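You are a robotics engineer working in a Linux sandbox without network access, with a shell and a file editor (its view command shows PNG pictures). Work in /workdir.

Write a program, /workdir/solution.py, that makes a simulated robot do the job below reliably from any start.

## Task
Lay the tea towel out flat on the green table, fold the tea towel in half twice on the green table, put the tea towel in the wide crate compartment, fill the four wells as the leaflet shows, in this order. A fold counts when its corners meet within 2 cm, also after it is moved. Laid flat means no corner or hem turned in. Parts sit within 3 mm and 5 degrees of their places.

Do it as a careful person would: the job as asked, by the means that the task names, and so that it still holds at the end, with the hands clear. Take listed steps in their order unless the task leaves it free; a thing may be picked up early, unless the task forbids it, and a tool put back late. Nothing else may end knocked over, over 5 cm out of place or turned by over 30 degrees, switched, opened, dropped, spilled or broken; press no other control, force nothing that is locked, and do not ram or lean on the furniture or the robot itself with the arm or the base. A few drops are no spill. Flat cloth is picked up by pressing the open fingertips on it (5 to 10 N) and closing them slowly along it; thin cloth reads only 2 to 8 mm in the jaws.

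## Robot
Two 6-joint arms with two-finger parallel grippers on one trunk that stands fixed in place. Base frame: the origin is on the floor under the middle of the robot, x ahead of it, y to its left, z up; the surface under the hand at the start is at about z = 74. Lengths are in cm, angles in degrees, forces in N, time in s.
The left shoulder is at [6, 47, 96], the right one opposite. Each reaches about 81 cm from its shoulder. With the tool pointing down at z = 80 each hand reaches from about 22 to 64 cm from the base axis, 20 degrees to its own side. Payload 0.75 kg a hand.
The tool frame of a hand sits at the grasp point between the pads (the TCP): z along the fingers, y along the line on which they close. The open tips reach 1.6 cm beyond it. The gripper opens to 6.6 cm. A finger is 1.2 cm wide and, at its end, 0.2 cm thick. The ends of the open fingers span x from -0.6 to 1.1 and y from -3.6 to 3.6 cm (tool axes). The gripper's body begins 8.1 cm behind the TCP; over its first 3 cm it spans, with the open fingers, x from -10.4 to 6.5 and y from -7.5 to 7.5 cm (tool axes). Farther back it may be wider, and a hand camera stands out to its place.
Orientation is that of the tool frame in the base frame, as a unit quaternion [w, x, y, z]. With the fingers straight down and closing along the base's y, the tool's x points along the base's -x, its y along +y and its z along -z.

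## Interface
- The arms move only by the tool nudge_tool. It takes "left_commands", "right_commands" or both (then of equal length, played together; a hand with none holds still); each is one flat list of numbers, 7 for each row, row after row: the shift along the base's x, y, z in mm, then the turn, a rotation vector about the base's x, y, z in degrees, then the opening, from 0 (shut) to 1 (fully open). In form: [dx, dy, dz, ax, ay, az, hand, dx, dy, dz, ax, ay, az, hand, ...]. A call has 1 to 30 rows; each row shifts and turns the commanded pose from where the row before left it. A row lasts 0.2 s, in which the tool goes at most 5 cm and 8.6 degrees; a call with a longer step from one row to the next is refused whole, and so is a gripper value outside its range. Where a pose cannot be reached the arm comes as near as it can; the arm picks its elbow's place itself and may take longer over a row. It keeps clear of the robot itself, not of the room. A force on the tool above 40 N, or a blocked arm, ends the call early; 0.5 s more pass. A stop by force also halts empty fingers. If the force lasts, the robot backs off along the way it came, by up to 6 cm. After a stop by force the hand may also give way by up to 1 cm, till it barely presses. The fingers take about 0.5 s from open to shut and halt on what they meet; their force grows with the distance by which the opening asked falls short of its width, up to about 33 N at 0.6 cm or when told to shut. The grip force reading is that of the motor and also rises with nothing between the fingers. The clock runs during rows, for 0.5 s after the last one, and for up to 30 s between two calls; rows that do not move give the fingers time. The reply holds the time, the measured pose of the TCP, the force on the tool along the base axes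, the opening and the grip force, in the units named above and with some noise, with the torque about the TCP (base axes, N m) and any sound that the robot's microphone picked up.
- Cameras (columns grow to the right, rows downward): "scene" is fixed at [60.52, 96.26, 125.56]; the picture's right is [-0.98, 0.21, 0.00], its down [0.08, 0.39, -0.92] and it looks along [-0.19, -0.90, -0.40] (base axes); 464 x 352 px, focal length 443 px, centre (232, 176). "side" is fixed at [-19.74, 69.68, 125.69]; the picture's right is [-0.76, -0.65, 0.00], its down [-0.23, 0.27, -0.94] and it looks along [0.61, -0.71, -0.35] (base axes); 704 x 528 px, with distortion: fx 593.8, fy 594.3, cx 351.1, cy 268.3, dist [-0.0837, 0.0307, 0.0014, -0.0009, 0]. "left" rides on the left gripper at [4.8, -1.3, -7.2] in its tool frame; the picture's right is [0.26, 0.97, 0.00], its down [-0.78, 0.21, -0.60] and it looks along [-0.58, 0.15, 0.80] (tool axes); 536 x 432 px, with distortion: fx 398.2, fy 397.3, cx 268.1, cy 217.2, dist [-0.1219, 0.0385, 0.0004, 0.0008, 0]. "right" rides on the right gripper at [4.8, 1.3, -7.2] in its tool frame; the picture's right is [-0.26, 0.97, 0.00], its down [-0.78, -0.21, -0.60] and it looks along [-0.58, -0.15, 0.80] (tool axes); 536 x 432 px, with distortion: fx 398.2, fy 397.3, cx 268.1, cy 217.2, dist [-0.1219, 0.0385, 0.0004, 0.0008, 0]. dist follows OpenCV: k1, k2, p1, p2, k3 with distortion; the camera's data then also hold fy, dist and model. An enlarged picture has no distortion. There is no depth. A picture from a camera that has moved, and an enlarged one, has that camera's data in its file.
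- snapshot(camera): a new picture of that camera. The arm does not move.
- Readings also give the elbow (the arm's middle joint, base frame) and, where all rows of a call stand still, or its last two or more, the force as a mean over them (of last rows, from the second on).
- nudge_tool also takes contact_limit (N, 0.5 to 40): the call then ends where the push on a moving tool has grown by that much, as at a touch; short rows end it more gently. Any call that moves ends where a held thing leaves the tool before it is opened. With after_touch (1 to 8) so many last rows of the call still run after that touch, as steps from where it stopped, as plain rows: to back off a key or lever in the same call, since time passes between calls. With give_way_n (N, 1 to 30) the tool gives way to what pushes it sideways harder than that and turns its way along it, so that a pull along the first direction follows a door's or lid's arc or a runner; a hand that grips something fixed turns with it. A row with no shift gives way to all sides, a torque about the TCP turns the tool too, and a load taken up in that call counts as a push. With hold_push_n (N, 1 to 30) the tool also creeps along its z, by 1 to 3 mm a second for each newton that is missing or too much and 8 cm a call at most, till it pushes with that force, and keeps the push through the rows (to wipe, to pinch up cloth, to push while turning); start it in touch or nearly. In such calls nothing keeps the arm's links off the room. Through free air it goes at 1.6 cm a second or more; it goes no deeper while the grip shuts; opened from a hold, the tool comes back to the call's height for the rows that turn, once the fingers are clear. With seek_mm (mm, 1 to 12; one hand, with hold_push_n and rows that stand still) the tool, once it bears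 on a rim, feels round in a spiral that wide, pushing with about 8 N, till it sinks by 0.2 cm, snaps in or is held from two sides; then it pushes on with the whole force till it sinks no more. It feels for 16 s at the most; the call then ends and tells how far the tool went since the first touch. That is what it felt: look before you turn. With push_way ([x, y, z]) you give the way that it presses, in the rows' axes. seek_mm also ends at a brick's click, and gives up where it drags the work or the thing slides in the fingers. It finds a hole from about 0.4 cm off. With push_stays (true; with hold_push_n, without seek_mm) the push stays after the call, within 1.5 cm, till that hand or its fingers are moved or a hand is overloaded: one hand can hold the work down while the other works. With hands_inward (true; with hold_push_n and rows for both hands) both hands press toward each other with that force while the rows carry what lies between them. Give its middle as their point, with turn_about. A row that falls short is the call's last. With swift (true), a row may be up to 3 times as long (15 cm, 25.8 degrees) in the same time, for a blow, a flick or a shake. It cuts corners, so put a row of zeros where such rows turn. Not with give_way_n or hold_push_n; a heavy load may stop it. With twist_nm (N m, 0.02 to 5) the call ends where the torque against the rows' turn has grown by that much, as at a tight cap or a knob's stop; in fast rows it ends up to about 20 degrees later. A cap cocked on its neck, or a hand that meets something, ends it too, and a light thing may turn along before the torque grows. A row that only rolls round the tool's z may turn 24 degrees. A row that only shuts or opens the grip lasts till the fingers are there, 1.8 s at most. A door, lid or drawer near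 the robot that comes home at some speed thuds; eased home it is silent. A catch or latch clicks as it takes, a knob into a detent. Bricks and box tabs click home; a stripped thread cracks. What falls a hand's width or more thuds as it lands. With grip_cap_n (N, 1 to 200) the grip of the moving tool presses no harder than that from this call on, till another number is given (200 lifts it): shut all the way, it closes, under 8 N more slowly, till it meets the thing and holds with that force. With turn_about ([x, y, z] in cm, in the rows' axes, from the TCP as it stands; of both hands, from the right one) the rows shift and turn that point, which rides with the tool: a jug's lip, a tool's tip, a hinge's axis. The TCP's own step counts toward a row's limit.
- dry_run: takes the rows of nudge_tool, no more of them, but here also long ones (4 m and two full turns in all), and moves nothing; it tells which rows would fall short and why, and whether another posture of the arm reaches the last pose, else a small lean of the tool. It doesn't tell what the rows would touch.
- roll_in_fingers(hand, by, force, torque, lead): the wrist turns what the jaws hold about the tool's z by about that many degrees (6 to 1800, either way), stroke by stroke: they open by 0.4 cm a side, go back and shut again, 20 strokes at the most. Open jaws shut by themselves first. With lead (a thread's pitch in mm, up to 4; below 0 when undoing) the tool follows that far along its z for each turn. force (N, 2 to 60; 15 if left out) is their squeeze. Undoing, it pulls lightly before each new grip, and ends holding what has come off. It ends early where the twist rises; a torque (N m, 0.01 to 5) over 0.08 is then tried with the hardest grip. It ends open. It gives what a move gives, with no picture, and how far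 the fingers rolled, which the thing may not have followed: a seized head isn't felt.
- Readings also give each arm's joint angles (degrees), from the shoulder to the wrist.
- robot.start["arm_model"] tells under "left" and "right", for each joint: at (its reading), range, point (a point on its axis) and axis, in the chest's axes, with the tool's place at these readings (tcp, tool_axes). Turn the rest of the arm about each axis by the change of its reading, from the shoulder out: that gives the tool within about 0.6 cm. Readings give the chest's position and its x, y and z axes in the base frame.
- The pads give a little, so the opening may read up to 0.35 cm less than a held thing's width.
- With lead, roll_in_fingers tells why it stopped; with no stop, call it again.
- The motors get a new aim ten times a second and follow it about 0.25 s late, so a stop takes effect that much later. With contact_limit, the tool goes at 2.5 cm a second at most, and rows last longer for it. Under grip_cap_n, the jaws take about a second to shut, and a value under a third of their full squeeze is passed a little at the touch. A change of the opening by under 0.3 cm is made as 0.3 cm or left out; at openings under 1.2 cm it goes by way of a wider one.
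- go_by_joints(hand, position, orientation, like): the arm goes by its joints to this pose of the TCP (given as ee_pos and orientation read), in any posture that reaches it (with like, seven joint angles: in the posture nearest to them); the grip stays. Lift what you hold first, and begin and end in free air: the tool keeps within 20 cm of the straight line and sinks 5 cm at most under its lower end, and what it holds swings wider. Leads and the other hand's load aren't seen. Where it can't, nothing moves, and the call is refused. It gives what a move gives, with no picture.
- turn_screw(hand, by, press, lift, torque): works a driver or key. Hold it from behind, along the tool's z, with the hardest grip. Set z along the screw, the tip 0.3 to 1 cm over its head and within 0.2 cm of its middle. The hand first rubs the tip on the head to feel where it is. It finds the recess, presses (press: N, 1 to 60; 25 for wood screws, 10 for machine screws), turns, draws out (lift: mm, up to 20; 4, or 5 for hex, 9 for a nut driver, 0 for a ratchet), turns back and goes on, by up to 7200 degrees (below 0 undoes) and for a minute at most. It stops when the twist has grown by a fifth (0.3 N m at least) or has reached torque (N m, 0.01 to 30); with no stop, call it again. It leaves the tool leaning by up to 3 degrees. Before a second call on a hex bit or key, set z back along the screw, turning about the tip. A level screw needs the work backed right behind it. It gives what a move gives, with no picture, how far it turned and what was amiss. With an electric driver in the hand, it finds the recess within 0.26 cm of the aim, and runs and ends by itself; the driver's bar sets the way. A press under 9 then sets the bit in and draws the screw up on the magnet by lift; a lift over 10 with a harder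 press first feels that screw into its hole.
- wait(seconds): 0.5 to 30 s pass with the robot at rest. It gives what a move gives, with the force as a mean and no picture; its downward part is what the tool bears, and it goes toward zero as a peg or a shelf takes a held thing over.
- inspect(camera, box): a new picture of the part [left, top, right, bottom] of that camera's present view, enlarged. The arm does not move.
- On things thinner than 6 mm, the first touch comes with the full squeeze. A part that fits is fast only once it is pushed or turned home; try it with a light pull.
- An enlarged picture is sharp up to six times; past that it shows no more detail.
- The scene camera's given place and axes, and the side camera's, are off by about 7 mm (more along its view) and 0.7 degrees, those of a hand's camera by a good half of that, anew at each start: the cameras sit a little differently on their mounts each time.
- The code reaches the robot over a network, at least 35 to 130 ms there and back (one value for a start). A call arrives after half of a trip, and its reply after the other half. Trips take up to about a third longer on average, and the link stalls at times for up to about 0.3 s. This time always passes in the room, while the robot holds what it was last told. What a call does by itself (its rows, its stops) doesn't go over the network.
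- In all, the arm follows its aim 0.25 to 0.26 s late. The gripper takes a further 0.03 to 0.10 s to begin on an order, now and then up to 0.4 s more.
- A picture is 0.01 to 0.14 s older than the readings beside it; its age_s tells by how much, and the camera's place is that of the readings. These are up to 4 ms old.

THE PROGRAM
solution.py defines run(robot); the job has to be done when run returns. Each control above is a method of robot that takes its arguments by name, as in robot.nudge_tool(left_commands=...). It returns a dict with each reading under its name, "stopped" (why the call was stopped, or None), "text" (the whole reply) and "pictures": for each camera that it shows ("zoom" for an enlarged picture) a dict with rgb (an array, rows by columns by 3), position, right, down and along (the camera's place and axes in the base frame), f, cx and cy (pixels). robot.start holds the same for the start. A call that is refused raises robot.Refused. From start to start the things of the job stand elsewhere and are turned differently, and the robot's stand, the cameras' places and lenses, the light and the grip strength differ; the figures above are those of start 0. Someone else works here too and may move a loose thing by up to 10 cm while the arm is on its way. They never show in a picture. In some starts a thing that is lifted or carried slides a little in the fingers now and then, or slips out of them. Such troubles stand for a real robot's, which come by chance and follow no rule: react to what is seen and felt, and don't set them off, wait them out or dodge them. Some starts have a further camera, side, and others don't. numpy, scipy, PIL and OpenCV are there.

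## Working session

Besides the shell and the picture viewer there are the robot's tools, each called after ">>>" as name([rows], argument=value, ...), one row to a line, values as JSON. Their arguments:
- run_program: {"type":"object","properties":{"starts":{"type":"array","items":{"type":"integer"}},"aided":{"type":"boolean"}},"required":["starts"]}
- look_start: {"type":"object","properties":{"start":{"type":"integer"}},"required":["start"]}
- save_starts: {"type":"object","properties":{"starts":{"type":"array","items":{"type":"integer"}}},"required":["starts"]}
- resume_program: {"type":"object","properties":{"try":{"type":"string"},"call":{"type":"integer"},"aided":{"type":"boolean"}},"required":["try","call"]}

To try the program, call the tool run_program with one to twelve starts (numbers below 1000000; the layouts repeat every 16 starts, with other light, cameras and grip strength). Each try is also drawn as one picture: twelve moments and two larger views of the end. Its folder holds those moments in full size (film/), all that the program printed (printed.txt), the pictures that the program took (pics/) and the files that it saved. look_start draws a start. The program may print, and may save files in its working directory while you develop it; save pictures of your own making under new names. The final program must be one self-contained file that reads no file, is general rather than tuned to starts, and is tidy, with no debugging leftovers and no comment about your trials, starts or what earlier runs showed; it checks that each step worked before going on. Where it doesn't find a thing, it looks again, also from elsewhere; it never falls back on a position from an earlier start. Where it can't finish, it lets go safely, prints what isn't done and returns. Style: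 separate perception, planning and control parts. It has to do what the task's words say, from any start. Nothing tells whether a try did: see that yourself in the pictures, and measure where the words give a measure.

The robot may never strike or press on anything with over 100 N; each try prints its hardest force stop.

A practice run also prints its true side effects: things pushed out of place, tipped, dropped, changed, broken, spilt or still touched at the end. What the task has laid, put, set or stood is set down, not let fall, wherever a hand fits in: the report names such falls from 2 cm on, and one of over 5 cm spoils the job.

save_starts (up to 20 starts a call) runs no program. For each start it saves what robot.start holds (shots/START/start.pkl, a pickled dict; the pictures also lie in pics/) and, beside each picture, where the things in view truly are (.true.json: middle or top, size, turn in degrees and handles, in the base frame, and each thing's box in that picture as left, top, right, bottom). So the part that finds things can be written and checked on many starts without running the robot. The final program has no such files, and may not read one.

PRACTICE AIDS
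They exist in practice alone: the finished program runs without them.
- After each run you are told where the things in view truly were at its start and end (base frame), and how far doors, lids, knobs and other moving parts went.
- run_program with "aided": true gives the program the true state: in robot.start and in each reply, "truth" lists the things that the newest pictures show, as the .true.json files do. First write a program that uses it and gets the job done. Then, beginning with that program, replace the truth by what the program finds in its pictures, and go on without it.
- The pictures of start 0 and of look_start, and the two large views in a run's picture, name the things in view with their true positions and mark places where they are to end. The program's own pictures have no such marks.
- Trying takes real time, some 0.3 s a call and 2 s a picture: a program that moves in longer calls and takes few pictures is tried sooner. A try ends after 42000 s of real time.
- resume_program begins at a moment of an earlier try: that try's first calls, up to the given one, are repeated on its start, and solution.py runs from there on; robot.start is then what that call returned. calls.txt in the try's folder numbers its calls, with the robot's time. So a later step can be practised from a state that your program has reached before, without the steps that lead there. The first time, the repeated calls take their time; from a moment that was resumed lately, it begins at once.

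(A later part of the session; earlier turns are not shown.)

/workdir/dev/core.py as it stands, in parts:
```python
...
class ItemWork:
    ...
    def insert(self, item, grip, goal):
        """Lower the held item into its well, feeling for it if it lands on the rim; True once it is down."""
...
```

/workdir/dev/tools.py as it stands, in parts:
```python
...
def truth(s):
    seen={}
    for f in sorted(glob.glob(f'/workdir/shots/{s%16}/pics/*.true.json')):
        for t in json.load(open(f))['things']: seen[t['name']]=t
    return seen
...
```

```bash
cd /workdir; cat src/h_job.py
```

```text
# ======================================================================================
# The job
# ======================================================================================

class Scene:
    """What is known of the things on the table, and the looks that keep it up to date."""

    def __init__(self, rig):
        self.rig = rig
        self.crate = self.leaflet = self.layout = self.towel_centre = None
        self.places = {}

    def blocks(self, but=None):
        things = [(CRATE, self.crate), (LEAFLET, self.leaflet), *self.places.items()]
        return [STAND] + [block_of(solid, pose) for solid, pose in things if pose is not None and solid is not but]

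    def note(self, item, pose):
        self.places[item] = pose
        self.rig.blocks = self.blocks()

    def look(self, spots, distance):
        """A picture from each hand that is given a spot to look at."""
        self.rig.travel(plan_looks(self.rig.arms, spots, distance, self.rig.blocks), {h: JAW_SPAN for h in spots})
        return [self.rig.look(h) for h in spots]

    def look_at(self, spot, distance):
        return self.look({"left" if spot[1] > 0 else "right": spot}, distance)

    def look_around(self):
        return [view for x, y in ((32, 34), (58, 32), (58, 10), (32, 10))
                for view in self.look({"left": (x, y), "right": (x, y - 40)}, 44)]

    def survey(self):
        """Look over the table, calibrate the arms on the pictures, and find everything."""
        rig, views = self.rig, []
        for poses in survey_poses():
            rig.travel(poses, {h: JAW_SPAN for h in HANDS})
            views += [rig.look(h) for h in HANDS]
        if calibrate_by_features(rig.arms, Matches(views)) < 0.5:
            raise Failure("the hand cameras' pictures do not fit together")
        for hand in HANDS:
            rig.resync(hand)
        top = TopView(views, (15, -90), (92, 62), 0.3)
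        self.crate = find_crate(views, top)
        self.leaflet = find_leaflet(views, top, self.crate)
        self.layout = Layout(find_near_edge(top), find_left_edge(top), self.crate)
        for item in ITEMS:
            self.note(item, self.spot_item(item, views))
        self.towel_centre = self.outline(views[:12]).centre

    def spot_item(self, item, views):
        return item.find(views, [block_of(CRATE, self.crate), block_of(LEAFLET, self.leaflet)], (53, -11), (36, 74), 0.25)

    def find_item(self, item, near=None):
        """Look for an item around a place, and failing that everywhere."""
        self.note(item, None)
        pose = None
        if near is not None:
            views = self.look_at(near, 34) + self.look_at(near + [0, 5, 0], 42)
            pose = item.find(views, self.blocks(), near, 18, 0.45)
        pose = pose or self.spot_item(item, self.look_around())
        if pose is None:
            raise Failure(f"the {item.name} is not in sight")
        self.note(item, pose)

    def outline(self, views):
        low, high = np.array([self.layout.near_edge + 0.8, -50]), np.array([78, self.layout.left_edge - 1.5])
        return Towel(views, low, high, self.blocks())

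    def see_towel(self, views):
        """The towel's outline from these views, and from more where they miss some of it."""
        try:
            towel = self.outline(views)
        except Failure:
            views = self.look_around()
            towel = self.outline(views)
        for distance in (36, 44, 30):
            if towel.unseen() is not None:
                views = views + self.look_at(towel.unseen(), distance)
                towel = self.outline(views)
        self.towel_centre = towel.centre
        return towel

    def see_heap(self):
        return self.see_towel(self.look({h: self.towel_centre + [0, 4 * SIDE[h]] for h in HANDS}, 42))

    def see_spread(self, *xs):
        """The towel where it has been laid, from above both its ends."""
        rounds = [{h: (x + self.layout.shift, self.layout.towel_y + 19 * SIDE[h]) for h in HANDS} for x in xs]
        return self.see_towel([view for spots in rounds for view in self.look(spots, 34)])


class TowelWork:
    """Flattens the towel, folds it twice and lays it in the crate."""

    # Where along x and how high the hands are, row by row, while they cast the towel flat.
    CAST = [(59.9, 29.6), (55.5, 27.6), (51.9, 24.4), (48.9, 20.7), (45.9, 17.0), (42.9, 14.3)]
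    RELEASE_HEIGHT = 2.4
    OVERHANG = 3.3
    LANDING = 0.7

    def __init__(self, rig, scene):
        self.rig, self.scene, self.arms, self.layout = rig, scene, rig.arms, scene.layout

    # ---- laying it flat

    def flatten(self):
        """Hang the towel by a hem and lay it out, till it is seen to lie flat; returns its corners."""
        towel = self.scene.see_heap()
        for attempt in range(8):
            if towel.measures(TOWEL_LENGTH, TOWEL_WIDTH, 1.5):
                return towel.quad
            try:
                hem, pull = self.choose_hem(towel)
                if pull.any():
                    self.pull_nearer(towel, pull)
                    towel = self.scene.see_heap()
                else:
                    self.lay_out(self.take_long_hem(hem, 3.4 + 0.3 * (attempt // 2)))
                    towel = self.scene.see_spread(56, 33)
            except Failure:
                self.rig.set_down_cloth()
                towel = self.scene.see_heap()
        raise Failure("the towel does not lie flat")

    def choose_hem(self, towel):
        options = []
        for likeness, hem in towel.hems():
            pull = plan_pull(self.arms, towel, hem, self.layout.near_edge)
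            farness = sum(corner.p[0] for corner in hem.corners.values()) * hem.long
            options.append((norm(pull) / 25 + farness / 50 - likeness - 1.5 * hem.long, (hem, pull)))
        return cheapest(options, "take the towel by a hem")

    def pull_nearer(self, towel, pull):
        start = leading_spot(towel, unit(pull))
        hand = "left" if pull[1] > 0 else "right"
        yaw = heading(start + pull / 2 - self.arms[hand].shoulder[:2])
        self.rig.skid(hand, plan_skid(self.arms[hand], start, start + pull, (yaw, yaw), TABLE_Z + 0.6), 4.5, 6, 7)
        self.scene.towel_centre = towel.centre + pull

    def pinch(self, pinches, thickness=0.08):
        self.rig.pinch(pinches)
        if not self.rig.holds(pinches, thickness):
            raise Failure("a pinch missed the towel")
        return pinches

    def take_long_hem(self, hem, depth):
        """Get both hands onto the corners of a long hem, starting from this hem."""
        angle = 90 if hem.long else 180
        pinches = self.pinch({h: plan_corner_pinch(self.arms[h], hem.corners[h], angle + 180 * (h == "left"),
                                                   float(hem.long or h == "right"), depth, self.rig.blocks) for h in HANDS})
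        insets = sum(pinch.inset[0] for pinch in pinches.values())
        if hem.long:
            return Sheet(pinches, min(hem.length + 0.5, TOWEL_LENGTH) - insets, 90)
        self.trail(Sheet(pinches, min(hem.length, TOWEL_WIDTH) - 1.2 - insets, 180))
        pinches["right"] = self.take_trailing_corner()
        return Sheet(pinches, TOWEL_LENGTH - 0.1 - pinches["left"].inset[1] - pinches["right"].inset[0], 90)

    def trail(self, sheet):
        """Hang the towel by a short hem and trail the other onto the table; the left hand keeps its corner."""
        rig, (x, y) = self.rig, self.layout.hanging
        rig.carry(sheet.pinches, sheet.hoisted(rig.tips(), x, y, 45.5), 18, calm=True)
        rig.carry(sheet.pinches, [sheet.at(x, y + 7, 40), sheet.at(x, y + 17, 28)], 14, calm=True)
        rig.jaws({"right": JAW_SPAN})
        left, right = (sheet.pinches[h] for h in HANDS)
        rig.move({"left": [left.carried(np.array([x - 12, y + 22, 97])), left.carried(np.array([x - 12, y + 28, 94]))],
                  "right": [right.carried(np.array([x + 11, y + 5, 106])), self.trailing_view(34)]}, 20, by_joints=True)

    def trailing_view(self, distance):
        return viewing_pose("right", at_height(self.layout.hanging + [-8, 3], TABLE_Z), distance, tool_axes(45))

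    def take_trailing_corner(self):
        for attempt in range(3):
            p, short_hem, long_hem = self.scene.outline([self.rig.look("right")]).outermost(-135)
            pinch = plan_corner_pinch(self.arms["right"], Corner(p, long_hem, short_hem), 90, 1.0, 3.4 + 0.4 * attempt,
                                      self.rig.blocks)
            self.rig.pinch({"right": pinch})
            if self.rig.holds(HANDS):
                return pinch
            self.rig.jaws({"right": JAW_SPAN})
            self.rig.move({"right": self.trailing_view(36)}, 20, by_joints=True)
        raise Failure("a pinch missed the towel")

    def lay_out(self, sheet):
        """Hang the towel by a long hem, cast its free hem onto the table and lay the rest toward the robot."""
        rig, shift, y = self.rig, self.layout.shift, self.layout.towel_y
        rig.carry(sheet.pinches, sheet.hoisted(rig.tips(), 53.5 + shift, y, 31.8) + [sheet.at(64.5 + shift, y, 30.6)],
                  16, calm=True)
        rig.carry(sheet.pinches, [sheet.at(x + shift, y, height) for x, height in self.CAST])
        rig.carry(sheet.pinches, [sheet.at(31.2 + shift, y, self.RELEASE_HEIGHT + 0.8),
                                  sheet.at(30.2 + shift, y, self.RELEASE_HEIGHT)], 12)
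        rig.let_go(sheet.pinches)

    # ---- folding

    def fold_lengthwise(self, flat):
        """Lift the towel by its middle line, so that its halves hang together, and lay it down."""
        rig, x, y = self.rig, 28 + self.layout.shift, self.layout.towel_y
        pinches = self.pinch({h: plan_crease_pinch(self.arms[h], flat, rig.blocks) for h in HANDS})
        sheet = Sheet(pinches, norm(pinches["left"].spot - pinches["right"].spot), 90)
        rig.carry(pinches, sheet.hoisted(rig.tips(), *flat.centre, 17.5) + [sheet.at(x, y, 17.5)], 12, calm=True)
        rig.carry(pinches, [sheet.at(x + ahead, y, height) for ahead, height in
                            ((2, 15.5), (7, 13), (11, 10.3), (19, 2.6), (20.5, 1.2))], 13)
        rig.let_go(pinches, rise=7)
        strip = self.scene.see_spread(42)
        if not strip.measures(TOWEL_LENGTH, TOWEL_WIDTH / 2, 2.6):
            raise Failure("the first fold is not even")
        return strip.quad

    def slide_over_edge(self, strip, length):
        """Slide the strip till its left end overhangs the table; returns its corners and the edge's y."""
        x, edge = self.layout.lane_x, self.layout.left_edge
        for _ in range(4):
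            start = strip.ends["right"] + strip.leftward * (length - 6)
            goal = np.array([x, edge + self.OVERHANG - 6])
            self.rig.skid("left", plan_skid(self.arms["left"], start, goal, (heading(strip.leftward) - 180, -90),
                                            TABLE_Z + 0.4), 5, 6)
            views = self.scene.look({"left": (x, edge - 3), "right": (x, edge - 37)}, 32)
            edge = find_left_edge(TopView(views[:1], (x - 16, edge - 6), (x + 16, edge + 6), 0.1))
            strip = self.scene.see_towel(views).quad
            if abs((strip.ends["right"] + strip.leftward * length)[1] - edge - self.OVERHANG) < 1.0:
                return strip, edge
        raise Failure("the towel cannot be slid over the table's edge")

    def take_overhang(self, strip, length, edge):
        """Take both layers of the overhanging end by their faces; returns how deep they are in the jaws."""
        rig = self.rig
        reach = (edge + 0.5 - strip.ends["right"][1]) / strip.leftward[1]
        hand = EndFold(strip.ends["right"], strip.leftward, reach)
        rig.travel({"left": hand.at(7, 13, -78)}, {"left": 6.2}, ease=False)
        rig.move({"left": [hand.at(7, -0.3, -78), hand.at(1, -0.3, -78)]}, 12)
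        rig.settle(["left"], 0.2, 2)
        rig.move({"left": hand.at(0, -0.3, -78)}, 6)
        rig.jaws({"left": 0.0}, 6, {"left": hand.at(0, 0.3, -78)}, grip_cap_n=200)
        rig.play({"left": [rig.goal["left"]] * 2})
        if not rig.holds(["left"]):
            raise Failure("the jaws missed the towel's end")
        draw = np.clip(6 - strip.ends["right"][1], 0, 11)
        rig.move({"left": [hand.at(draw * 0.3, 4, -70), hand.at(draw, 12, -55)]}, 10, by_joints=True)
        return length - reach

    def fold_across(self, strip):
        """Lay the strip's left end onto its right end."""
        rig, length = self.rig, float(np.clip(strip.lengths.mean(), 44.8, 46.0))
        strip, edge = self.slide_over_edge(strip, length)
        depth = self.take_overhang(strip, length, edge)
        lying = self.scene.outline(self.scene.look({"right": (self.layout.lane_x, max(10, edge - 37))}, 32))
        end = (lying.outermost(-135).p + lying.outermost(-45).p) / 2
        rig.travel({"right": HOME["right"]}, ease=False)
        hand = EndFold(end, unit(rig.tips()["left"][:2] - end), depth + self.LANDING)
        rig.move({"left": [hand.at(*step) for step in ((28, 13.5, -25), (20, 16, -5), (11, 12.8, 15), (4, 7.5, 27))]},
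                 11, by_joints=True)
        rig.move({"left": [hand.at(0.3, 3.5, 35), hand.at(-0.2, 1.0, 35)]}, 7, by_joints=True)
        rig.jaws({"left": 1.6}, 3, {"left": hand.at(0.2, 1.4, 35)})
        rig.move({"left": [hand.at(-depth - 1, 1.6, 25), hand.at(-depth - 3, 6, 10)]}, 7, ease=False)
        return self.see_packet("left", end + hand.way * TOWEL_LENGTH / 4)

    def see_packet(self, hand, spot):
        packet = self.scene.see_towel(self.scene.look({hand: spot}, 36))
        if not packet.measures(TOWEL_LENGTH / 2, TOWEL_WIDTH / 2, 3.0):
            raise Failure("the second fold is not even")
        return packet.quad

    # ---- into the crate

    def take_packet(self, packet):
        """Slide the folded towel to the right hand, which pinches all four layers of its open end."""
        rig, goal = self.rig, self.layout.packet
        yaws = heading(packet.leftward) - 145, -55
        rig.skid("left", plan_skid(self.arms["left"], packet.centre, goal, yaws, TABLE_Z + 0.6), 6, 5)
        rig.travel({"left": HOME["left"]}, ease=False)
        for attempt in range(3):
            packet = self.see_packet("right", goal - [0, 3])
            turn = wrap(heading(self.scene.crate.R[:, 0]) + 180 - heading(packet.leftward))
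            pinch = plan_packet_pinch(self.arms["right"], packet, 4.0 + 0.4 * attempt, turn, rig.blocks)
            rig.pinch({"right": pinch})
            if rig.holds(["right"], 0.55) or attempt == 2:
                return {"right": pinch}
            rig.let_go({"right": pinch})

    def pack(self, packet):
        """Hang the folded towel from its open end and trail it into the crate's wide compartment."""
        rig, crate = self.rig, self.scene.crate
        pinches = self.take_packet(packet)
        pinch, start = pinches["right"], rig.tips()["right"][:2]
        hang, end = TOWEL_LENGTH / 2 - pinch.inset[1], 11.6 - pinch.inset[1]

        def over(x):
            return (crate.p + crate.R @ at_height(COMPARTMENT + [x, 0], 0.0))[:2]

        def at(xy, height, share=1.0):
            return {"right": (at_height(xy, CRATE_FLOOR_Z + height), pinch.goal * share)}

        rig.carry(pinches, [at(start + [0, 2], 8, 0), at(start + [0, 8], hang + 2, 0), at(start + [0, 6], hang + 6, 0.1),
                            at((start + over(-15)) / 2, hang + 6, 0.5), at(over(-10), hang + 6), at(over(-11), hang + 2)],
                  12, calm=True)
        rig.carry(pinches, [at(over(-7), hang - 1.5), at(over(end - 4.6), 8), at(over(end), 3.5), at(over(end), 1.2)], 8)
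        rig.let_go(pinches, 3, 10)
        views = self.scene.look({"right": over(-4)}, 36) + self.scene.look({"right": over(6)}, 36)
        self.scene.crate = refit_crate(views, crate, 1.0)
        inside, on_walls = towel_in_crate(views, self.scene.crate)
        if not 250 < inside < 430 or on_walls > 3:
            raise Failure("the towel does not lie folded inside the compartment")


class ItemWork:
    """Moves the four items: out of the towel's way, and later into their wells."""

    def __init__(self, rig, scene):
        self.rig, self.scene, self.layout = rig, scene, scene.layout

    def place_of(self, item):
        if self.scene.places[item] is None:
            self.scene.find_item(item)
        return self.scene.places[item]

    def plan(self, hand, item, goals, for_well=False):
        return plan_move(self.rig.arms[hand], item, self.place_of(item), goals, self.scene.blocks(item), for_well)

    def pick(self, hand, item, grip):
        """Take an item after a last look at it; returns its pose, or None if it was not there or not held."""
        rig, pose = self.rig, self.place_of(item)
        tool = moved_by(pose, grip.tool)
        hover = 2.5 + ((tip_of(tool) - pose.p - item.points @ pose.R.T) @ tool.R[:, 2]).max()
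        rig.travel({hand: Pose(tool.p - tool.R[:, 2] * min(hover, 7.0), tool.R)}, {hand: jaw_width(grip)})
        views = [rig.look(hand)]
        seen = item.fit(views, pose, 1.0)
        if item.agreement(views, seen) > 0.55 and item.coloured(views, seen)[0] > 100:
            pose = Pose(seen.p, pose.R if item.round and standing(pose) else seen.R)
            tool = moved_by(pose, grip.tool)
            rig.move({hand: Pose(tool.p - tool.R[:, 2] * (hover - 1.8), tool.R)}, 8)
            rig.settle([hand], 0.12, 2)
            if rig.move({hand: tool}, 8) and rig.grip(hand, grip.width):
                return pose
            rig.jaws({hand: jaw_width(grip)})
            rig.back_off(hand, hover)
        self.scene.find_item(item, pose.p)
        return None

    def carry(self, hand, item, grip, start, goal):
        """Bring a held item over its goal; False if it had to be put back or was lost on the way."""
        rig = self.rig
        path = plan_carry(rig.arms[hand], item, grip, start, goal, self.scene.blocks(item))
        if path and rig.move({hand: path[0]}, 8, ease=False) and rig.move({hand: path[1:]}, 16, by_joints=True):
            if rig.holds([hand], grip.width - 0.7):
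                return True
        if rig.holds([hand], grip.width - 0.7):
            tool = moved_by(start, grip.tool)
            rig.move({hand: [at_level for at_level in (Pose(at_height(tool.p, rig.target(hand).p[2]), tool.R), tool)]}, 8)
        self.release(hand, item, grip)
        self.scene.find_item(item, rig.target(hand).p)
        return False

    def release(self, hand, item, grip, play=2.0):
        self.rig.jaws({hand: min(JAW_SPAN, grip.width + play)}, 3)
        self.rig.back_off(hand, item.hold + 3.0)

    def shift(self, item, spots):
        """Stand an item on the first of these spots that a hand can take it to."""
        for spot, hand in itertools.product(spots, HANDS):
            plan = self.plan(hand, item, standing_at(item, spot))
            if plan:
                break
        else:
            raise Failure(f"there is no way to move the {item.name}")
        grip, goal = plan
        start = self.pick(hand, item, grip)
        if start and self.carry(hand, item, grip, start, goal):
            self.rig.move({hand: raised(moved_by(goal, grip.tool), 0.05)}, 7)
            self.release(hand, item, grip)
            self.scene.note(item, goal)

    def clear_table(self):
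        """Stand the items where the towel will not touch them."""
        shoulder = self.rig.arms["left"].shoulder
        for _ in range(12):
            places = {item: self.place_of(item) for item in ITEMS}
            in_way = [item for item, pose in places.items() if self.layout.room_from_towel(pose.p) < 2.8]
            if not in_way:
                return
            item = min(in_way, key=lambda item: norm(places[item].p - shoulder - [50, 0, 0]))
            others = [pose.p for other, pose in places.items() if other is not item]
            self.shift(item, self.layout.parking_places(shoulder, others)[:200:20])
        raise Failure("the items cannot be put out of the towel's way")

    def see_well(self, item):
        """Find the empty wells exactly, from just above this item's."""
        rig, scene = self.rig, self.scene
        for distance in (20, 26, 32):
            well = at_height(seated_in(item, scene.crate)[0].p, TABLE_Z + CRATE_SIZE[2])
            rig.travel({"right": viewing_pose("right", well, distance, tool_axes(90))}, {"right": JAW_SPAN})
            view = rig.look("right")
            crate, share = align_wells(view, scene.crate, ITEMS[ITEMS.index(item):])
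            if share > 0.4:
                scene.crate = crate
                return
            scene.crate = refit_crate([view], CRATE.resting(scene.crate.p, heading(scene.crate.R[:, 0])), 2.0)
        raise Failure(f"the well for the {item.name} is not in sight")

    def insert(self, item, grip, goal):
        """Lower the held item into its well, feeling for it if it lands on the rim; True once it is down."""
        rig, tool = self.rig, moved_by(goal, grip.tool)
        depth = TABLE_Z + CRATE_SIZE[2] - CRATE_FLOOR_Z

        def height():
            return rig.pose("right").p[2] - tool.p[2]

        rig.move({"right": raised(tool, depth + 0.5)}, 8)
        rig.settle(["right"], 0.07, 3)
        rig.move({"right": raised(tool, depth - 1.0)}, 4)
        if height() > depth - 0.65:
            rig.move({"right": raised(tool, depth)}, 4)
            rig.feel_for_hole("right")
            tool = Pose(at_height(rig.pose("right").p, tool.p[2]), tool.R)
        if height() < depth - 0.65:
            rig.move({"right": tool}, 5)
        return height() < 0.6 and rig.holds(["right"], grip.width - 0.7)

    def fill_well(self, item):
        """Bring an item within the right hand's reach and seat it in its well."""
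        rig, scene = self.rig, self.scene
        for _ in range(9):
            if not (standing(self.place_of(item)) and self.plan("right", item, seated_in(item, scene.crate), True)):
                self.shift(item, [self.layout.handover])
                continue
            self.see_well(item)
            grip, goal = self.plan("right", item, seated_in(item, scene.crate), True)
            start = self.pick("right", item, grip)
            if not (start and self.carry("right", item, grip, start, goal)):
                continue
            if self.insert(item, grip, goal):
                self.release("right", item, grip, 1.0)
                scene.note(item, goal)
                return
            rig.move({"right": raised(moved_by(goal, grip.tool), 5.5)}, 8)
            if self.carry("right", item, grip, goal, start):
                rig.move({"right": moved_by(start, grip.tool)}, 7)
                self.release("right", item, grip)
        raise Failure(f"the {item.name} does not go into its well")


def run(robot):
    rig = Rig(robot)
    scene = Scene(rig)
    steps = ["look over the table", "lay the towel flat", "fold it", "fold it again", "put it in the crate"]
    steps += [f"put the {item.name} in its well" for item in ITEMS]
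    try:
        scene.survey()
        towel, items = TowelWork(rig, scene), ItemWork(rig, scene)
        items.clear_table()
        steps.pop(0)
        flat = towel.flatten()
        steps.pop(0)
        strip = towel.fold_lengthwise(flat)
        steps.pop(0)
        packet = towel.fold_across(strip)
        steps.pop(0)
        towel.pack(packet)
        steps.pop(0)
        for item in ITEMS:
            items.fill_well(item)
            steps.pop(0)
    except (Failure, robot.Refused) as trouble:
        print(f"Stopped: {trouble}. Not done: {', '.join(steps)}.")
        rig.set_down_cloth()
    rig.travel(HOME, ease=False)
```

```bash
cd /workdir/dev; cat devkit.py; echo ------; cat fake.py; echo ------; cat t9.py; echo -----; cat tools.py; echo ----; cat an2.py
```

```text
# ---- development only
import pickle, time, os, sys, traceback
np.set_printoptions(precision=2, suppress=True, linewidth=200)
T0 = time.time(); np.set_printoptions(legacy='1.25')
class Tap:
    def __init__(s, robot):
        s.robot = robot; s.start = robot.start; s.Refused = robot.Refused; s.log = [('start', {}, robot.start)]
        s.truth = {t['name']: t for t in robot.start.get('truth', [])}; s.out = open('dev.txt', 'w'); s.t = robot.start.get('t', 0); s.n = 0
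    def say(s, *a):
        print('[%d %.0fs %.0fr]' % (s.n, s.t, time.time() - T0), *a, file=s.out, flush=True)
    def __getattr__(s, name):
        def call(**kw):
            r = getattr(s.robot, name)(**kw); s.n += 1
            s.log.append((name, kw, r)); s.t = r.get('t', s.t)
            for t in r.get('truth', []): s.truth[t['name']] = t
            odd = [(k + ': ' + str(r[k]))[:130] for k in r if not k.startswith(('left_', 'right_', 'chest', 'left joints', 'right joints', 'stops so', 'stopped in')) and k not in ('t', 'text', 'pictures', 'truth', 'taken', 'head pan, tilt') and r[k] is not None]
            if odd and name != 'inspect': s.say('NOTE', name, odd)
            return r
        return call
    def save(s):
        pickle.dump(s.log, open('log.pkl', 'wb'))
def report(g, tag=''):
    for h in HANDS:
        a, b = g.pose(h), g.target(h)
        g.robot.say(tag, h[0], a.p, 'err', a.p - b.p, turn_vector(a.R @ b.R.T).round(1), 'F', g.force(h), 'op', g.opening(h), g.reading[h + '_finger_force'])
def run(robot):
    tap = Tap(robot)
    try:
        main(tap)
    except Exception:
        print(traceback.format_exc()[-250:]); tap.say(traceback.format_exc())
    tap.save()
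------
"""kinematic stand-in for dry checks"""
import sys,pickle,numpy as np,importlib.util
from tools import start,truth,Rot
spec=importlib.util.spec_from_file_location('sol','/workdir/solution.py'); sol=importlib.util.module_from_spec(spec); spec.loader.exec_module(sol)
class Fake:
    Refused=RuntimeError
    def __init__(s,n):
        s.start=dict(start(n)); s.start['truth']=list(truth(n).values()); s.r=dict(s.start); s.g=sol.Rig(s); s.aim=dict(s.g.aim); s.t=0
    def nudge_tool(s,**kw):
        r=dict(s.r,stopped=None,text='',pictures={}); r.pop('arm_model',0); r.pop('truth',0)
        for h in sol.HANDS:
            rows=np.reshape(kw.get(h+'_commands',[]),(-1,7)); a=s.g.arms[h]
            for row in rows:
                k=3 if kw.get('swift') else 1; assert sol.norm(row[:3])<=50*k and sol.norm(row[3:6])<=8.6*k and 0<=row[6]<=1,row
                s.aim[h]=sol.Pose(s.aim[h].p+row[:3]/10,sol.turn_matrix(row[3:6])@s.aim[h].R); q=a.inverse(s.aim[h],-12)
                assert q is not None,(h,s.aim[h])
                if ((q<a.low)|(q>a.high)).any(): print('limit',h,q)
                F=a.sag(q)-a.rest_error(q,1); q=np.clip(np.array(r[h+'_joint angles'])[a.JOINTS],q+a.sag(q)-F,q+a.sag(q)+F); r[h+'_joint angles']=list(np.insert(q,2,0)); r[h+'_opening']=max(.2,row[6]*6.6)
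                P=a.forward(q); r[h+'_ee_pos']=list(P.p); r[h+'_orientation']=list(np.roll(Rot.from_matrix(P.R).as_quat(),1))
            if len(rows): n=len(rows)
        s.t+=n*.2+.6; r['t']=s.t; s.r=r; return r
    def snapshot(s,camera): return dict(pictures={camera:s.start['pictures'][camera]})
------
from fake import *
import os,time
for n in map(int,sys.argv[1:]):
    os.makedirs(f'/tmp/start{n}',exist_ok=True); os.chdir(f'/tmp/start{n}'); t0=time.time()
    f=Fake(n%16); sol.np.set_printoptions(precision=2)
    def tw(g,tag):
        x=36; T=g.robot.truth['tea towel']; C={'let go':[(59,-10),(29,-10),(31,17),(53,0)],'lay':[(59,-10.5),(29,-10.5),(29,34.5),(59,34.5)],'flipped':[(x,-10),(x,-10),(x+1,35),(x+1,35)],'overhang':[(30,13.6)]*2+[(30,58)]*2,'FOLD2':[(30,13.6)]*4,'SKID':[(33.5,-9)]*4}.get(tag[:7] if 'flipped' in tag else tag)
        if C: g.robot.truth['tea towel']=dict(T,own_corners=[list(c)+[74] for c in C],corners=[[30,-9,74],[52,-9,74],[52,6,74],[30,6,74]])
        return np.array(g.robot.truth['tea towel']['own_corners'],float)[:,:2]
    sol.tw=tw; sol.run(f); print(n,f.t,time.time()-t0)
-----
import pickle,json,glob,numpy as np,cv2
from PIL import Image
from scipy.spatial.transform import Rotation as Rot
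def truth(s):
    seen={}
    for f in sorted(glob.glob(f'/workdir/shots/{s%16}/pics/*.true.json')):
        for t in json.load(open(f))['things']: seen[t['name']]=t
    return seen
def start(s): return pickle.load(open(f'/workdir/shots/{s}/start.pkl','rb'))
def camR(p): return np.array([p['right'],p['down'],p['along']]).T
def proj(p,X,R=None,c=None):
    R=camR(p) if R is None else R; c=p['position'] if c is None else c
    Y=(np.asarray(X,float)-c)@R; x=Y[...,0]/Y[...,2]; y=Y[...,1]/Y[...,2]
    k1,k2,p1,p2,k3=p.get('dist',[0]*5); r2=x*x+y*y; k=1+k1*r2+k2*r2*r2
    return np.stack([p['f']*(x*k+2*p1*x*y+p2*(r2+2*x*x))+p['cx'],p.get('fy',p['f'])*(y*k+p1*(r2+2*y*y)+2*p2*x*y)+p['cy']],-1)
def shape(t):
    a,b,h=np.array(t['size'])/2; n=t['name']
    th=np.linspace(0,2*np.pi,48)
    if n=='candle tin': P=[(a*np.cos(u),a*np.sin(u),z) for u in th for z in(-h,h)]
    elif 'bottle' in n: P=[(r*np.cos(u),r*np.sin(u),z) for u in th for r,z in((a,-h),(a,1.0),(1.0,h))]
    else: P=[(x,y,z) for x in(-a,a) for y in(-b,b) for z in(-h,h)]
    return Rot.from_euler('z',t['yaw'],degrees=True).apply(P)+t['centre']
def sheet(ims,cols,out,scale=1):
    ims=[np.asarray(Image.open(i).convert('RGB')) if isinstance(i,str) else i for i in ims]
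    ims=[np.dstack([i]*3) if i.ndim==2 else i for i in ims]
    if scale!=1: ims=[cv2.resize(i,None,fx=scale,fy=scale,interpolation=cv2.INTER_AREA if scale<1 else cv2.INTER_CUBIC) for i in ims]
    h=max(i.shape[0] for i in ims); w=max(i.shape[1] for i in ims)
    W=np.zeros((h*((len(ims)+cols-1)//cols),w*cols,3),np.uint8)
    for k,i in enumerate(ims): W[(k//cols)*h:(k//cols)*h+i.shape[0],(k%cols)*w:(k%cols)*w+i.shape[1]]=i
    Image.fromarray(W).save('/workdir/view/'+out)
np.set_printoptions(precision=2,suppress=True,linewidth=220)
def load(run,core,cal=None):
    """views of a run, with the call number and the truth of the moment"""
    import os
    L=pickle.load(open(f'/workdir/runs/{run}/log.pkl','rb')); st=L[0][2]
    s=int(run.split('start')[1].split('_')[0])
    if 'arm_model' not in st: st=start(s%16)
    arms={h:core.Arm(h,st) for h in core.HANDS}
    f=f'/workdir/runs/{run}/cal.pkl'
    if not os.path.exists(f): f=f'/workdir/runs/005_start{s}/cal.pkl'
    for h,e in (cal or pickle.load(open(f,'rb'))).items(): arms[h].errors=e
    out=[]; last=L[0][2]; T={}
    for i,(n,kw,r) in enumerate(L):
        if 'left_ee_pos' in r: last=r
        T=dict(T,**{t['name']:t for t in r.get('truth',[])})
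        if n=='snapshot' and kw['camera'] in core.HANDS:
            h=kw['camera']; v=core.View(r['pictures'][h],arms[h],np.array(last[h+'_joint angles'])[core.Arm.JOINTS],last[h+'_opening']); v.n=i; v.truth=T; out.append(v)
    return arms,out
def rect(v,z,x0,x1,y0,y1,res=.2):
    X,Y=np.meshgrid(np.arange(x1,x0,-res),np.arange(y1,y0,-res),indexing='ij')
    u=v.project(np.dstack([X,Y,np.full_like(X,z)])).astype(np.float32)
    return cv2.remap(v.rgb,u[...,0],u[...,1],cv2.INTER_LINEAR)
----
import sys,re,glob,numpy as np
from tools import *
def states(d):
    out=[]
    for l in open(d+'/dev.txt'):
        m=re.match(r'\[(\d+) (\d+)s \d+r\] (.*?) open (\S+) top (\S+) (\[\[.*\]\])',l)
        if m: out.append((m[3],np.array(eval(m[6])),int(m[1]),float(m[4]),float(m[5])))
    return out
def runs(run): return sorted(glob.glob(f'/workdir/runs/{run}_start*'),key=lambda d:int(d.split('start')[1].split('_')[0]))
def skew(C,held=None):
    u=C[2]+C[3]-C[0]-C[1]; v=C[0]+C[3]-C[1]-C[2]
    return -np.degrees(np.arcsin(u@v/np.linalg.norm(u)/np.linalg.norm(v)))
if __name__=='__main__':
  for d in runs(sys.argv[1]):
    print(d.split('start')[1],' | '.join('%s %.1f (%s)'%(t,skew(C),' '.join('%.1f'%x for x in np.linalg.norm(C-np.roll(C,-1,0),axis=1))) for t,C,*_ in states(d) if re.match(sys.argv[2],t)))
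```

```bash
cd /workdir; ls runs | sed 's/_start.*//' | uniq -c; ls runs/019_start0 | head -20; ls shots | tr '\n' ' '; cat shots/0/pics/*scene*.true.json | head -c 3500
```

```text
      1 002
      1 003
      3 004
     12 005
      3 006
      3 007
      1 008
      3 009
      3 010
     12 011
     12 012
     12 013
     12 014
     12 015
     12 016
     12 017
     12 018
     12 019
0 1 10 11 12 13 14 15 2 3 4 5 6 7 8 9 {"time_s": 0.0, "things": [{"name": "tea towel", "centre": [50.5, -1.8, 75.9], "corners": [[37.8, 2.7, 74.4], [52.5, -19.1, 74.2], [62.3, -10.7, 74.1], [61.1, 6.0, 74.1]], "top_z": 80.1, "own_corners": [[42.8, 6.0, 74.1], [51.4, 5.0, 74.1], [61.1, 6.0, 74.1], [52.5, -19.1, 74.2]], "lies_open": 0.28, "box": [138, 182, 243, 230]}, {"name": "green table", "top": [54.9, -14.0, 74.0], "size": [118.0, 67.9], "yaw": 90.0}, {"name": "wide crate compartment", "top": [42.0, -40.5, 74.5], "size": [20.4, 26.6], "yaw": -90.0}, {"name": "candle tin", "centre": [71.5, 28.7, 76.8], "size": [5.5, 5.5, 5.6], "yaw": -127.0, "tilt": 0, "foot_top_z": [74.0, 79.6], "box": [76, 264, 111, 308]}, {"name": "wax melt bar", "centre": [50.0, 11.7, 77.7], "size": [5.0, 1.8, 7.5], "yaw": -149.0, "tilt": 0, "foot_top_z": [74.0, 81.5], "box": [187, 203, 211, 242]}, {"name": "blue matchbox", "centre": [51.9, 35.8, 76.8], "size": [3.6, 1.5, 5.6], "yaw": 110.0, "tilt": 0, "foot_top_z": [74.0, 79.6], "box": [198, 276, 217, 315]}, {"name": "small oil bottle", "centre": [39.9, 23.8, 77.8], "size": [3.2, 3.2, 7.6], "yaw": 53.0, "tilt": 0, "foot_top_z": [74.0, 81.6], "box": [249, 227, 265, 266]}, {"name": "gift crate", "centre": [42.0, -44.0, 75.8], "size": [28.8, 28.0, 3.6], "yaw": -90.0, "tilt": 0, "foot_top_z": [74.0, 77.6], "box": [155, 127, 249, 171]}]}ls: cannot access 'runs/019_start0':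 No such file or directory
```

```bash
cd /workdir; ls runs | tail -12; cat dev/p5.py | head -60; python3 - <<'E'
import sys; sys.path.insert(0,'dev')
from tools import *
for s in range(16):
    T=truth(s); print(s,T['green table']['top'][:2],T['gift crate']['centre'][:2],T['gift crate']['yaw'],[ (k[:4],T[k]['centre'][:2]) for k in ('candle tin','wax melt bar','blue matchbox','small oil bottle') if k in T], [k for k in T if k not in ('candle tin','wax melt bar','blue matchbox','small oil bottle','green table','gift crate','tea towel','wide crate compartment')])
E
```

```text
019_start19
019_start21
019_start3
019_start35
019_start37
019_start5
019_start51
019_start53
019_start67
019_start69
019_start83
019_start85
from tools import *
import core,time,sys
from core import *
N=('candle tin','wax melt bar','blue matchbox','small oil bottle'); ims=[]; res=.1
def mosaic(V,x0,x1,y0,y1,res=.1):
    X,Y=np.meshgrid(np.arange(x1,x0,-res),np.arange(y1,y0,-res),indexing='ij'); G=np.dstack([X,Y,X*0+74.2]); acc=np.zeros(X.shape+(3,)); W=np.zeros(X.shape)
    for v in V:
        u=v.project(G).astype(np.float32); rm=lambda a:cv2.remap(a.astype(np.float32),u[...,0],u[...,1],cv2.INTER_LINEAR)
        ok=rm(~v.fingers)>.99; d=G-v.camera.p; w=ok*(-d[...,2]/norm(d))**80+1e-30*ok; acc+=rm(v.rgb)*w[...,None]; W+=w
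    return (acc/np.maximum(W,1e-40)[...,None]).astype(np.uint8).copy(),lambda p:(int((y1-p[1])/res),int((x1-p[0])/res))
if __name__=='__main__':
  for s in [0,1,2,3,4,5,8,9,12,13,14,15]:
    arms,V=load(f'005_start{s}',core); V=V[:20]; T=truth(s); c=np.array(T['tea towel']['centre']); c0=T['green table']['top']
    top=TopView(V,(15,-90),(92,62),.3); ne=find_near_edge(top)
    B=[Block((c0[0]-12.95,c0[1]-30),0,CRATE_SIZE/2,77.6)]+[Block(T[n]['centre'],T[n]['yaw'],np.array(T[n]['size'])/2+.5,80) for n in N]
    V=sorted(V,key=lambda v:norm(v.camera.p[:2]-c[:2]))[:4]; t0=time.time()
    t=Towel(V,(ne+.7,-45),(80,c0[1]+58),B); H=sorted(t.hems(),key=lambda h:-h[0]); h=H[0][1]; C=np.array(T['tea towel']['own_corners'])[:,:2]
    print(s,'near %.1f'%(ne-c0[0]+34),'%.1fs'%(time.time()-t0),[('%.1f'%a,b.length) for a,b in H[:3]],h.corners['left'].p-C[2],h.corners['right'].p-C[3],t.unseen())
    im,px=mosaic(V,c[0]-21,c[0]+21,c[1]-24,c[1]+22)
    for p,se,st in zip(t.points,t.seen,t.striped[0]): cv2.circle(im,px(p),1,(0,0,255) if not se else (255,255,0) if st else (0,255,0))
    for k in h.corners.values(): cv2.line(im,px(k.p),px(k.p+k.a*5),(255,0,255),2); cv2.line(im,px(k.p),px(k.p+k.b*3),(0,255,255),2)
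    ims.append(im)
  sheet(ims,4,'a.png')
0 [54.9, -14.0] [42.0, -44.0] -90.0 [('cand', [71.5, 28.7]), ('wax ', [50.0, 11.7]), ('blue', [51.9, 35.8]), ('smal', [39.9, 23.8])] []
1 [54.9, -19.0] [42.0, -49.0] -90.0 [('cand', [57.5, 0.9]), ('wax ', [54.2, 16.1]), ('blue', [39.7, 16.6]), ('smal', [34.4, 24.8])] ['leaflet']Traceback (most recent call last):
  File "<stdin>", line 4, in <module>
KeyError: 'gift crate'
```

```bash
cd /workdir; cat dev/cl8.py | head -150; cat dev/e17.py
```

```text
def lay_back(g,G,y,x=63.5):
    at,a=cast(g,G,x,y,-1,'quick',0)
    g.carry(G,[at(32.3,2.6),at(33.5,1.2)],12); offs(g,G,-1,'laid'); g.let_go(G); return look4(g,'lay',(56,33),y)
def centre_fold(g,d,w,s,speed,y=13.):
    def make(h,k):
        C=corners(g); L,R=(C[2]+C[3])/2,(C[0]+C[1])/2
        # aim by the stiff corners and the hems' mean direction
        c=(C[0]+C[2])/2; u=along(heading(C[2]-C[0])-math.degrees(math.atan2(30.4,45.1)))
        if abs(norm(C-np.roll(C,1,0))-[45,30.3,45,30.3]).max()<.9: u=unit(L-R); c=C.mean(0)
        mid=c+u*SIDE[h]*(22.55-s); out=-across(u)*d; ww=w+.6*k
        opts=list(pinch_options(g.arms[h],mid-out*ww/2,out,ww,g.blocks,wrap(90-heading(u)),sweep=0.))
        p=min(opts,key=lambda o:o[0])[1]; p.want=wrap(90-heading(u)); p.mid=mid; return p
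    G=sure(g,make,HANDS); rep(g,G,'arch'); g.robot.say('mids',[k.mid for k in G.values()]); [g.look(h) for h in G]; both(g,'gripped')
    span=norm(G['left'].mid-G['right'].mid); T={h:G[h].want for h in G}; x0=39.5-d*11.5
    at=lambda a,z:pair(np.array([x0+d*a,y]),74+z,90,span,T); mid=(G['left'].mid+G['right'].mid)/2
    g.carry(G,hoist(g,G,mid,74+17.5,span)+[at(0,17.5)],12,calm=True); [g.look(h) for h in G]; both(g,'hungC')
    g.carry(G,[at(2,15.5),at(7,13),at(11,10.3),at(19,2.6),at(20.5,1.2)],speed); rep(g,G,'down'); [g.look(h) for h in G]; both(g,'held1')
    g.let_go(G,rise=7); C=look4(g,'FOLD1',(39,),y); g.robot.say('GAP1',C[2]-C[3],C[1]-C[0]); return C
def main(robot):
    g,S,K=start_up(robot); J=K//2; d=(-1,1)[(J+K)%2]; w=(3.4,5.2)[J%2]; s=(1.8,2.6,3.4)[J%3]; speed=(10,16)[J//3]; side=(7.4,6.)[K%2]
    robot.say('variant',dict(d=d,w=w,s=s,speed=speed,side=side)); y=12
    C=lay_back(g,pass1(g,S,2.2),y)
    if max(abs(norm(C-np.roll(C,1,0))-[45,30.3,45,30.3]))>1.9:
        robot.say('AGAIN'); G=take_hem(g,2.2,1,3.2); C=lay_back(g,G,y)
    robot.say('FLAT CALL',robot.n)
    C=centre_fold(g,d,w,s,speed); robot.say('FOLD1 CALL',robot.n)
    if max(norm(C[1]-C[0]),norm(C[2]-C[3]))>3.2: return
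    u=fold2E(g,d); robot.say('FOLD2 CALL',robot.n); transfer(g,u,side,3.6)
```

```bash
cd /workdir/dev; python3 - <<'E'
from tools import *
for s in range(16):
    T=truth(s); print(s,T['green table']['top'][:2],T.get('gift crate',{}).get('centre'),{k:T['leaflet'][k] for k in T['leaflet'] if k not in('box','name')} if 'leaflet' in T else None, len(T))
E
cat p1.py
```

```text
0 [54.9, -14.0] [42.0, -44.0, 75.8] None 8
1 [54.9, -19.0] [42.0, -49.0, 75.8] {'centre': [70.7, -44.4, 87.3], 'size': [42.0, 19.3, 26.5], 'yaw': -80.0, 'tilt': 0, 'foot_top_z': [74.0, 100.5]} 9
2 [54.9, -4.0] None None 7
3 [55.0, -4.0] [42.0, -34.0, 75.8] None 8
4 [55.0, -14.0] [42.0, -44.0, 75.8] None 8
5 [54.9, -4.0] None None 7
6 [55.0, -14.0] [42.0, -44.0, 75.8] None 8
7 [54.9, -14.0] [42.0, -44.0, 75.8] None 8
8 [59.9, -19.0] [47.0, -49.0, 75.8] {'centre': [78.4, -52.2, 87.3], 'size': [42.0, 19.3, 26.5], 'yaw': -88.0, 'tilt': 0, 'foot_top_z': [74.0, 100.5]} 9
9 [54.9, -14.0] None None 7
10 [54.9, -14.0] [42.0, -44.0, 75.8] {'centre': [76.3, -41.7, 87.3], 'size': [42.0, 19.3, 26.5], 'yaw': -92.0, 'tilt': 0, 'foot_top_z': [74.0, 100.5]} 9
11 [54.9, -14.0] None None 7
12 [55.0, -14.0] [42.0, -44.0, 75.8] None 8
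13 [59.9, -19.0] [47.0, -49.0, 75.8] None 8
14 [55.0, -24.0] [42.0, -54.0, 75.8] None 8
15 [54.9, -14.0] [42.0, -44.0, 75.8] None 8
from tools import *
import core,time,sys
from core import *
S=[int(a) for a in sys.argv[1:]] or [0,1,2,3,4,5,8,9,12,13,14,15]
N=('candle tin','wax melt bar','blue matchbox','small oil bottle'); ims=[]
for s in S:
    arms,V=load(f'005_start{s}',core); V=V[:20]; T=truth(s); t0=time.time()
    top=TopView(V,(15,-90),(92,62),.3); e=find_left_edge(top); cr=find_crate(V,top); lf=find_leaflet(V,top,cr); c0=T['green table']['top']; t1=time.time()
    B=[Block(cr.p,heading(cr.R[:,0]),CRATE_SIZE/2,77.6),Block(lf.p,heading(lf.R[:,0]),LEAFLET_SIZE/2,100.5,.4)]
    print(s,'edge %.1f'%(e-c0[1]-59),'crate',(cr.p[:2]-[c0[0]-12.95,c0[1]-30]).round(1),'%.1f'%heading(cr.R[:,0]),'leaf',lf.p[:2].round(1),'%.0f'%heading(lf.R[:,0]),'%.2f'%LEAFLET.agreement(V,lf),T['leaflet']['centre'][:2]+[T['leaflet']['yaw']+90] if 'leaflet' in T else '',end=' | ')
    for it,n in zip(ITEMS,N):
        p=it.find(V,B,(53,-11),(36,74),.25)
        print(n.split()[-1][:3],None if p is None else '%s %s%s'%((p.p-T[n]['centre'])[:2].round(1),'' if it.round else '%.0f'%wrap(heading(p.R[:,0])-T[n]['yaw'],180),'' if p.R[2,2]>.9 else 'LYING'),end=' ')
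    print('%.1fs %.1fs'%(t1-t0,time.time()-t1))
    for v in (V[16],V[18],V[17],V[9]):
        im=v.rgb.copy()
        for so,p in((CRATE,cr),(LEAFLET,lf)):
            m=so.silhouette(p,v); im[m&~shrunk(m,1)]=(255,0,255)
        ims.append(im)
sheet(ims[:16],4,'a.png',.8)
```

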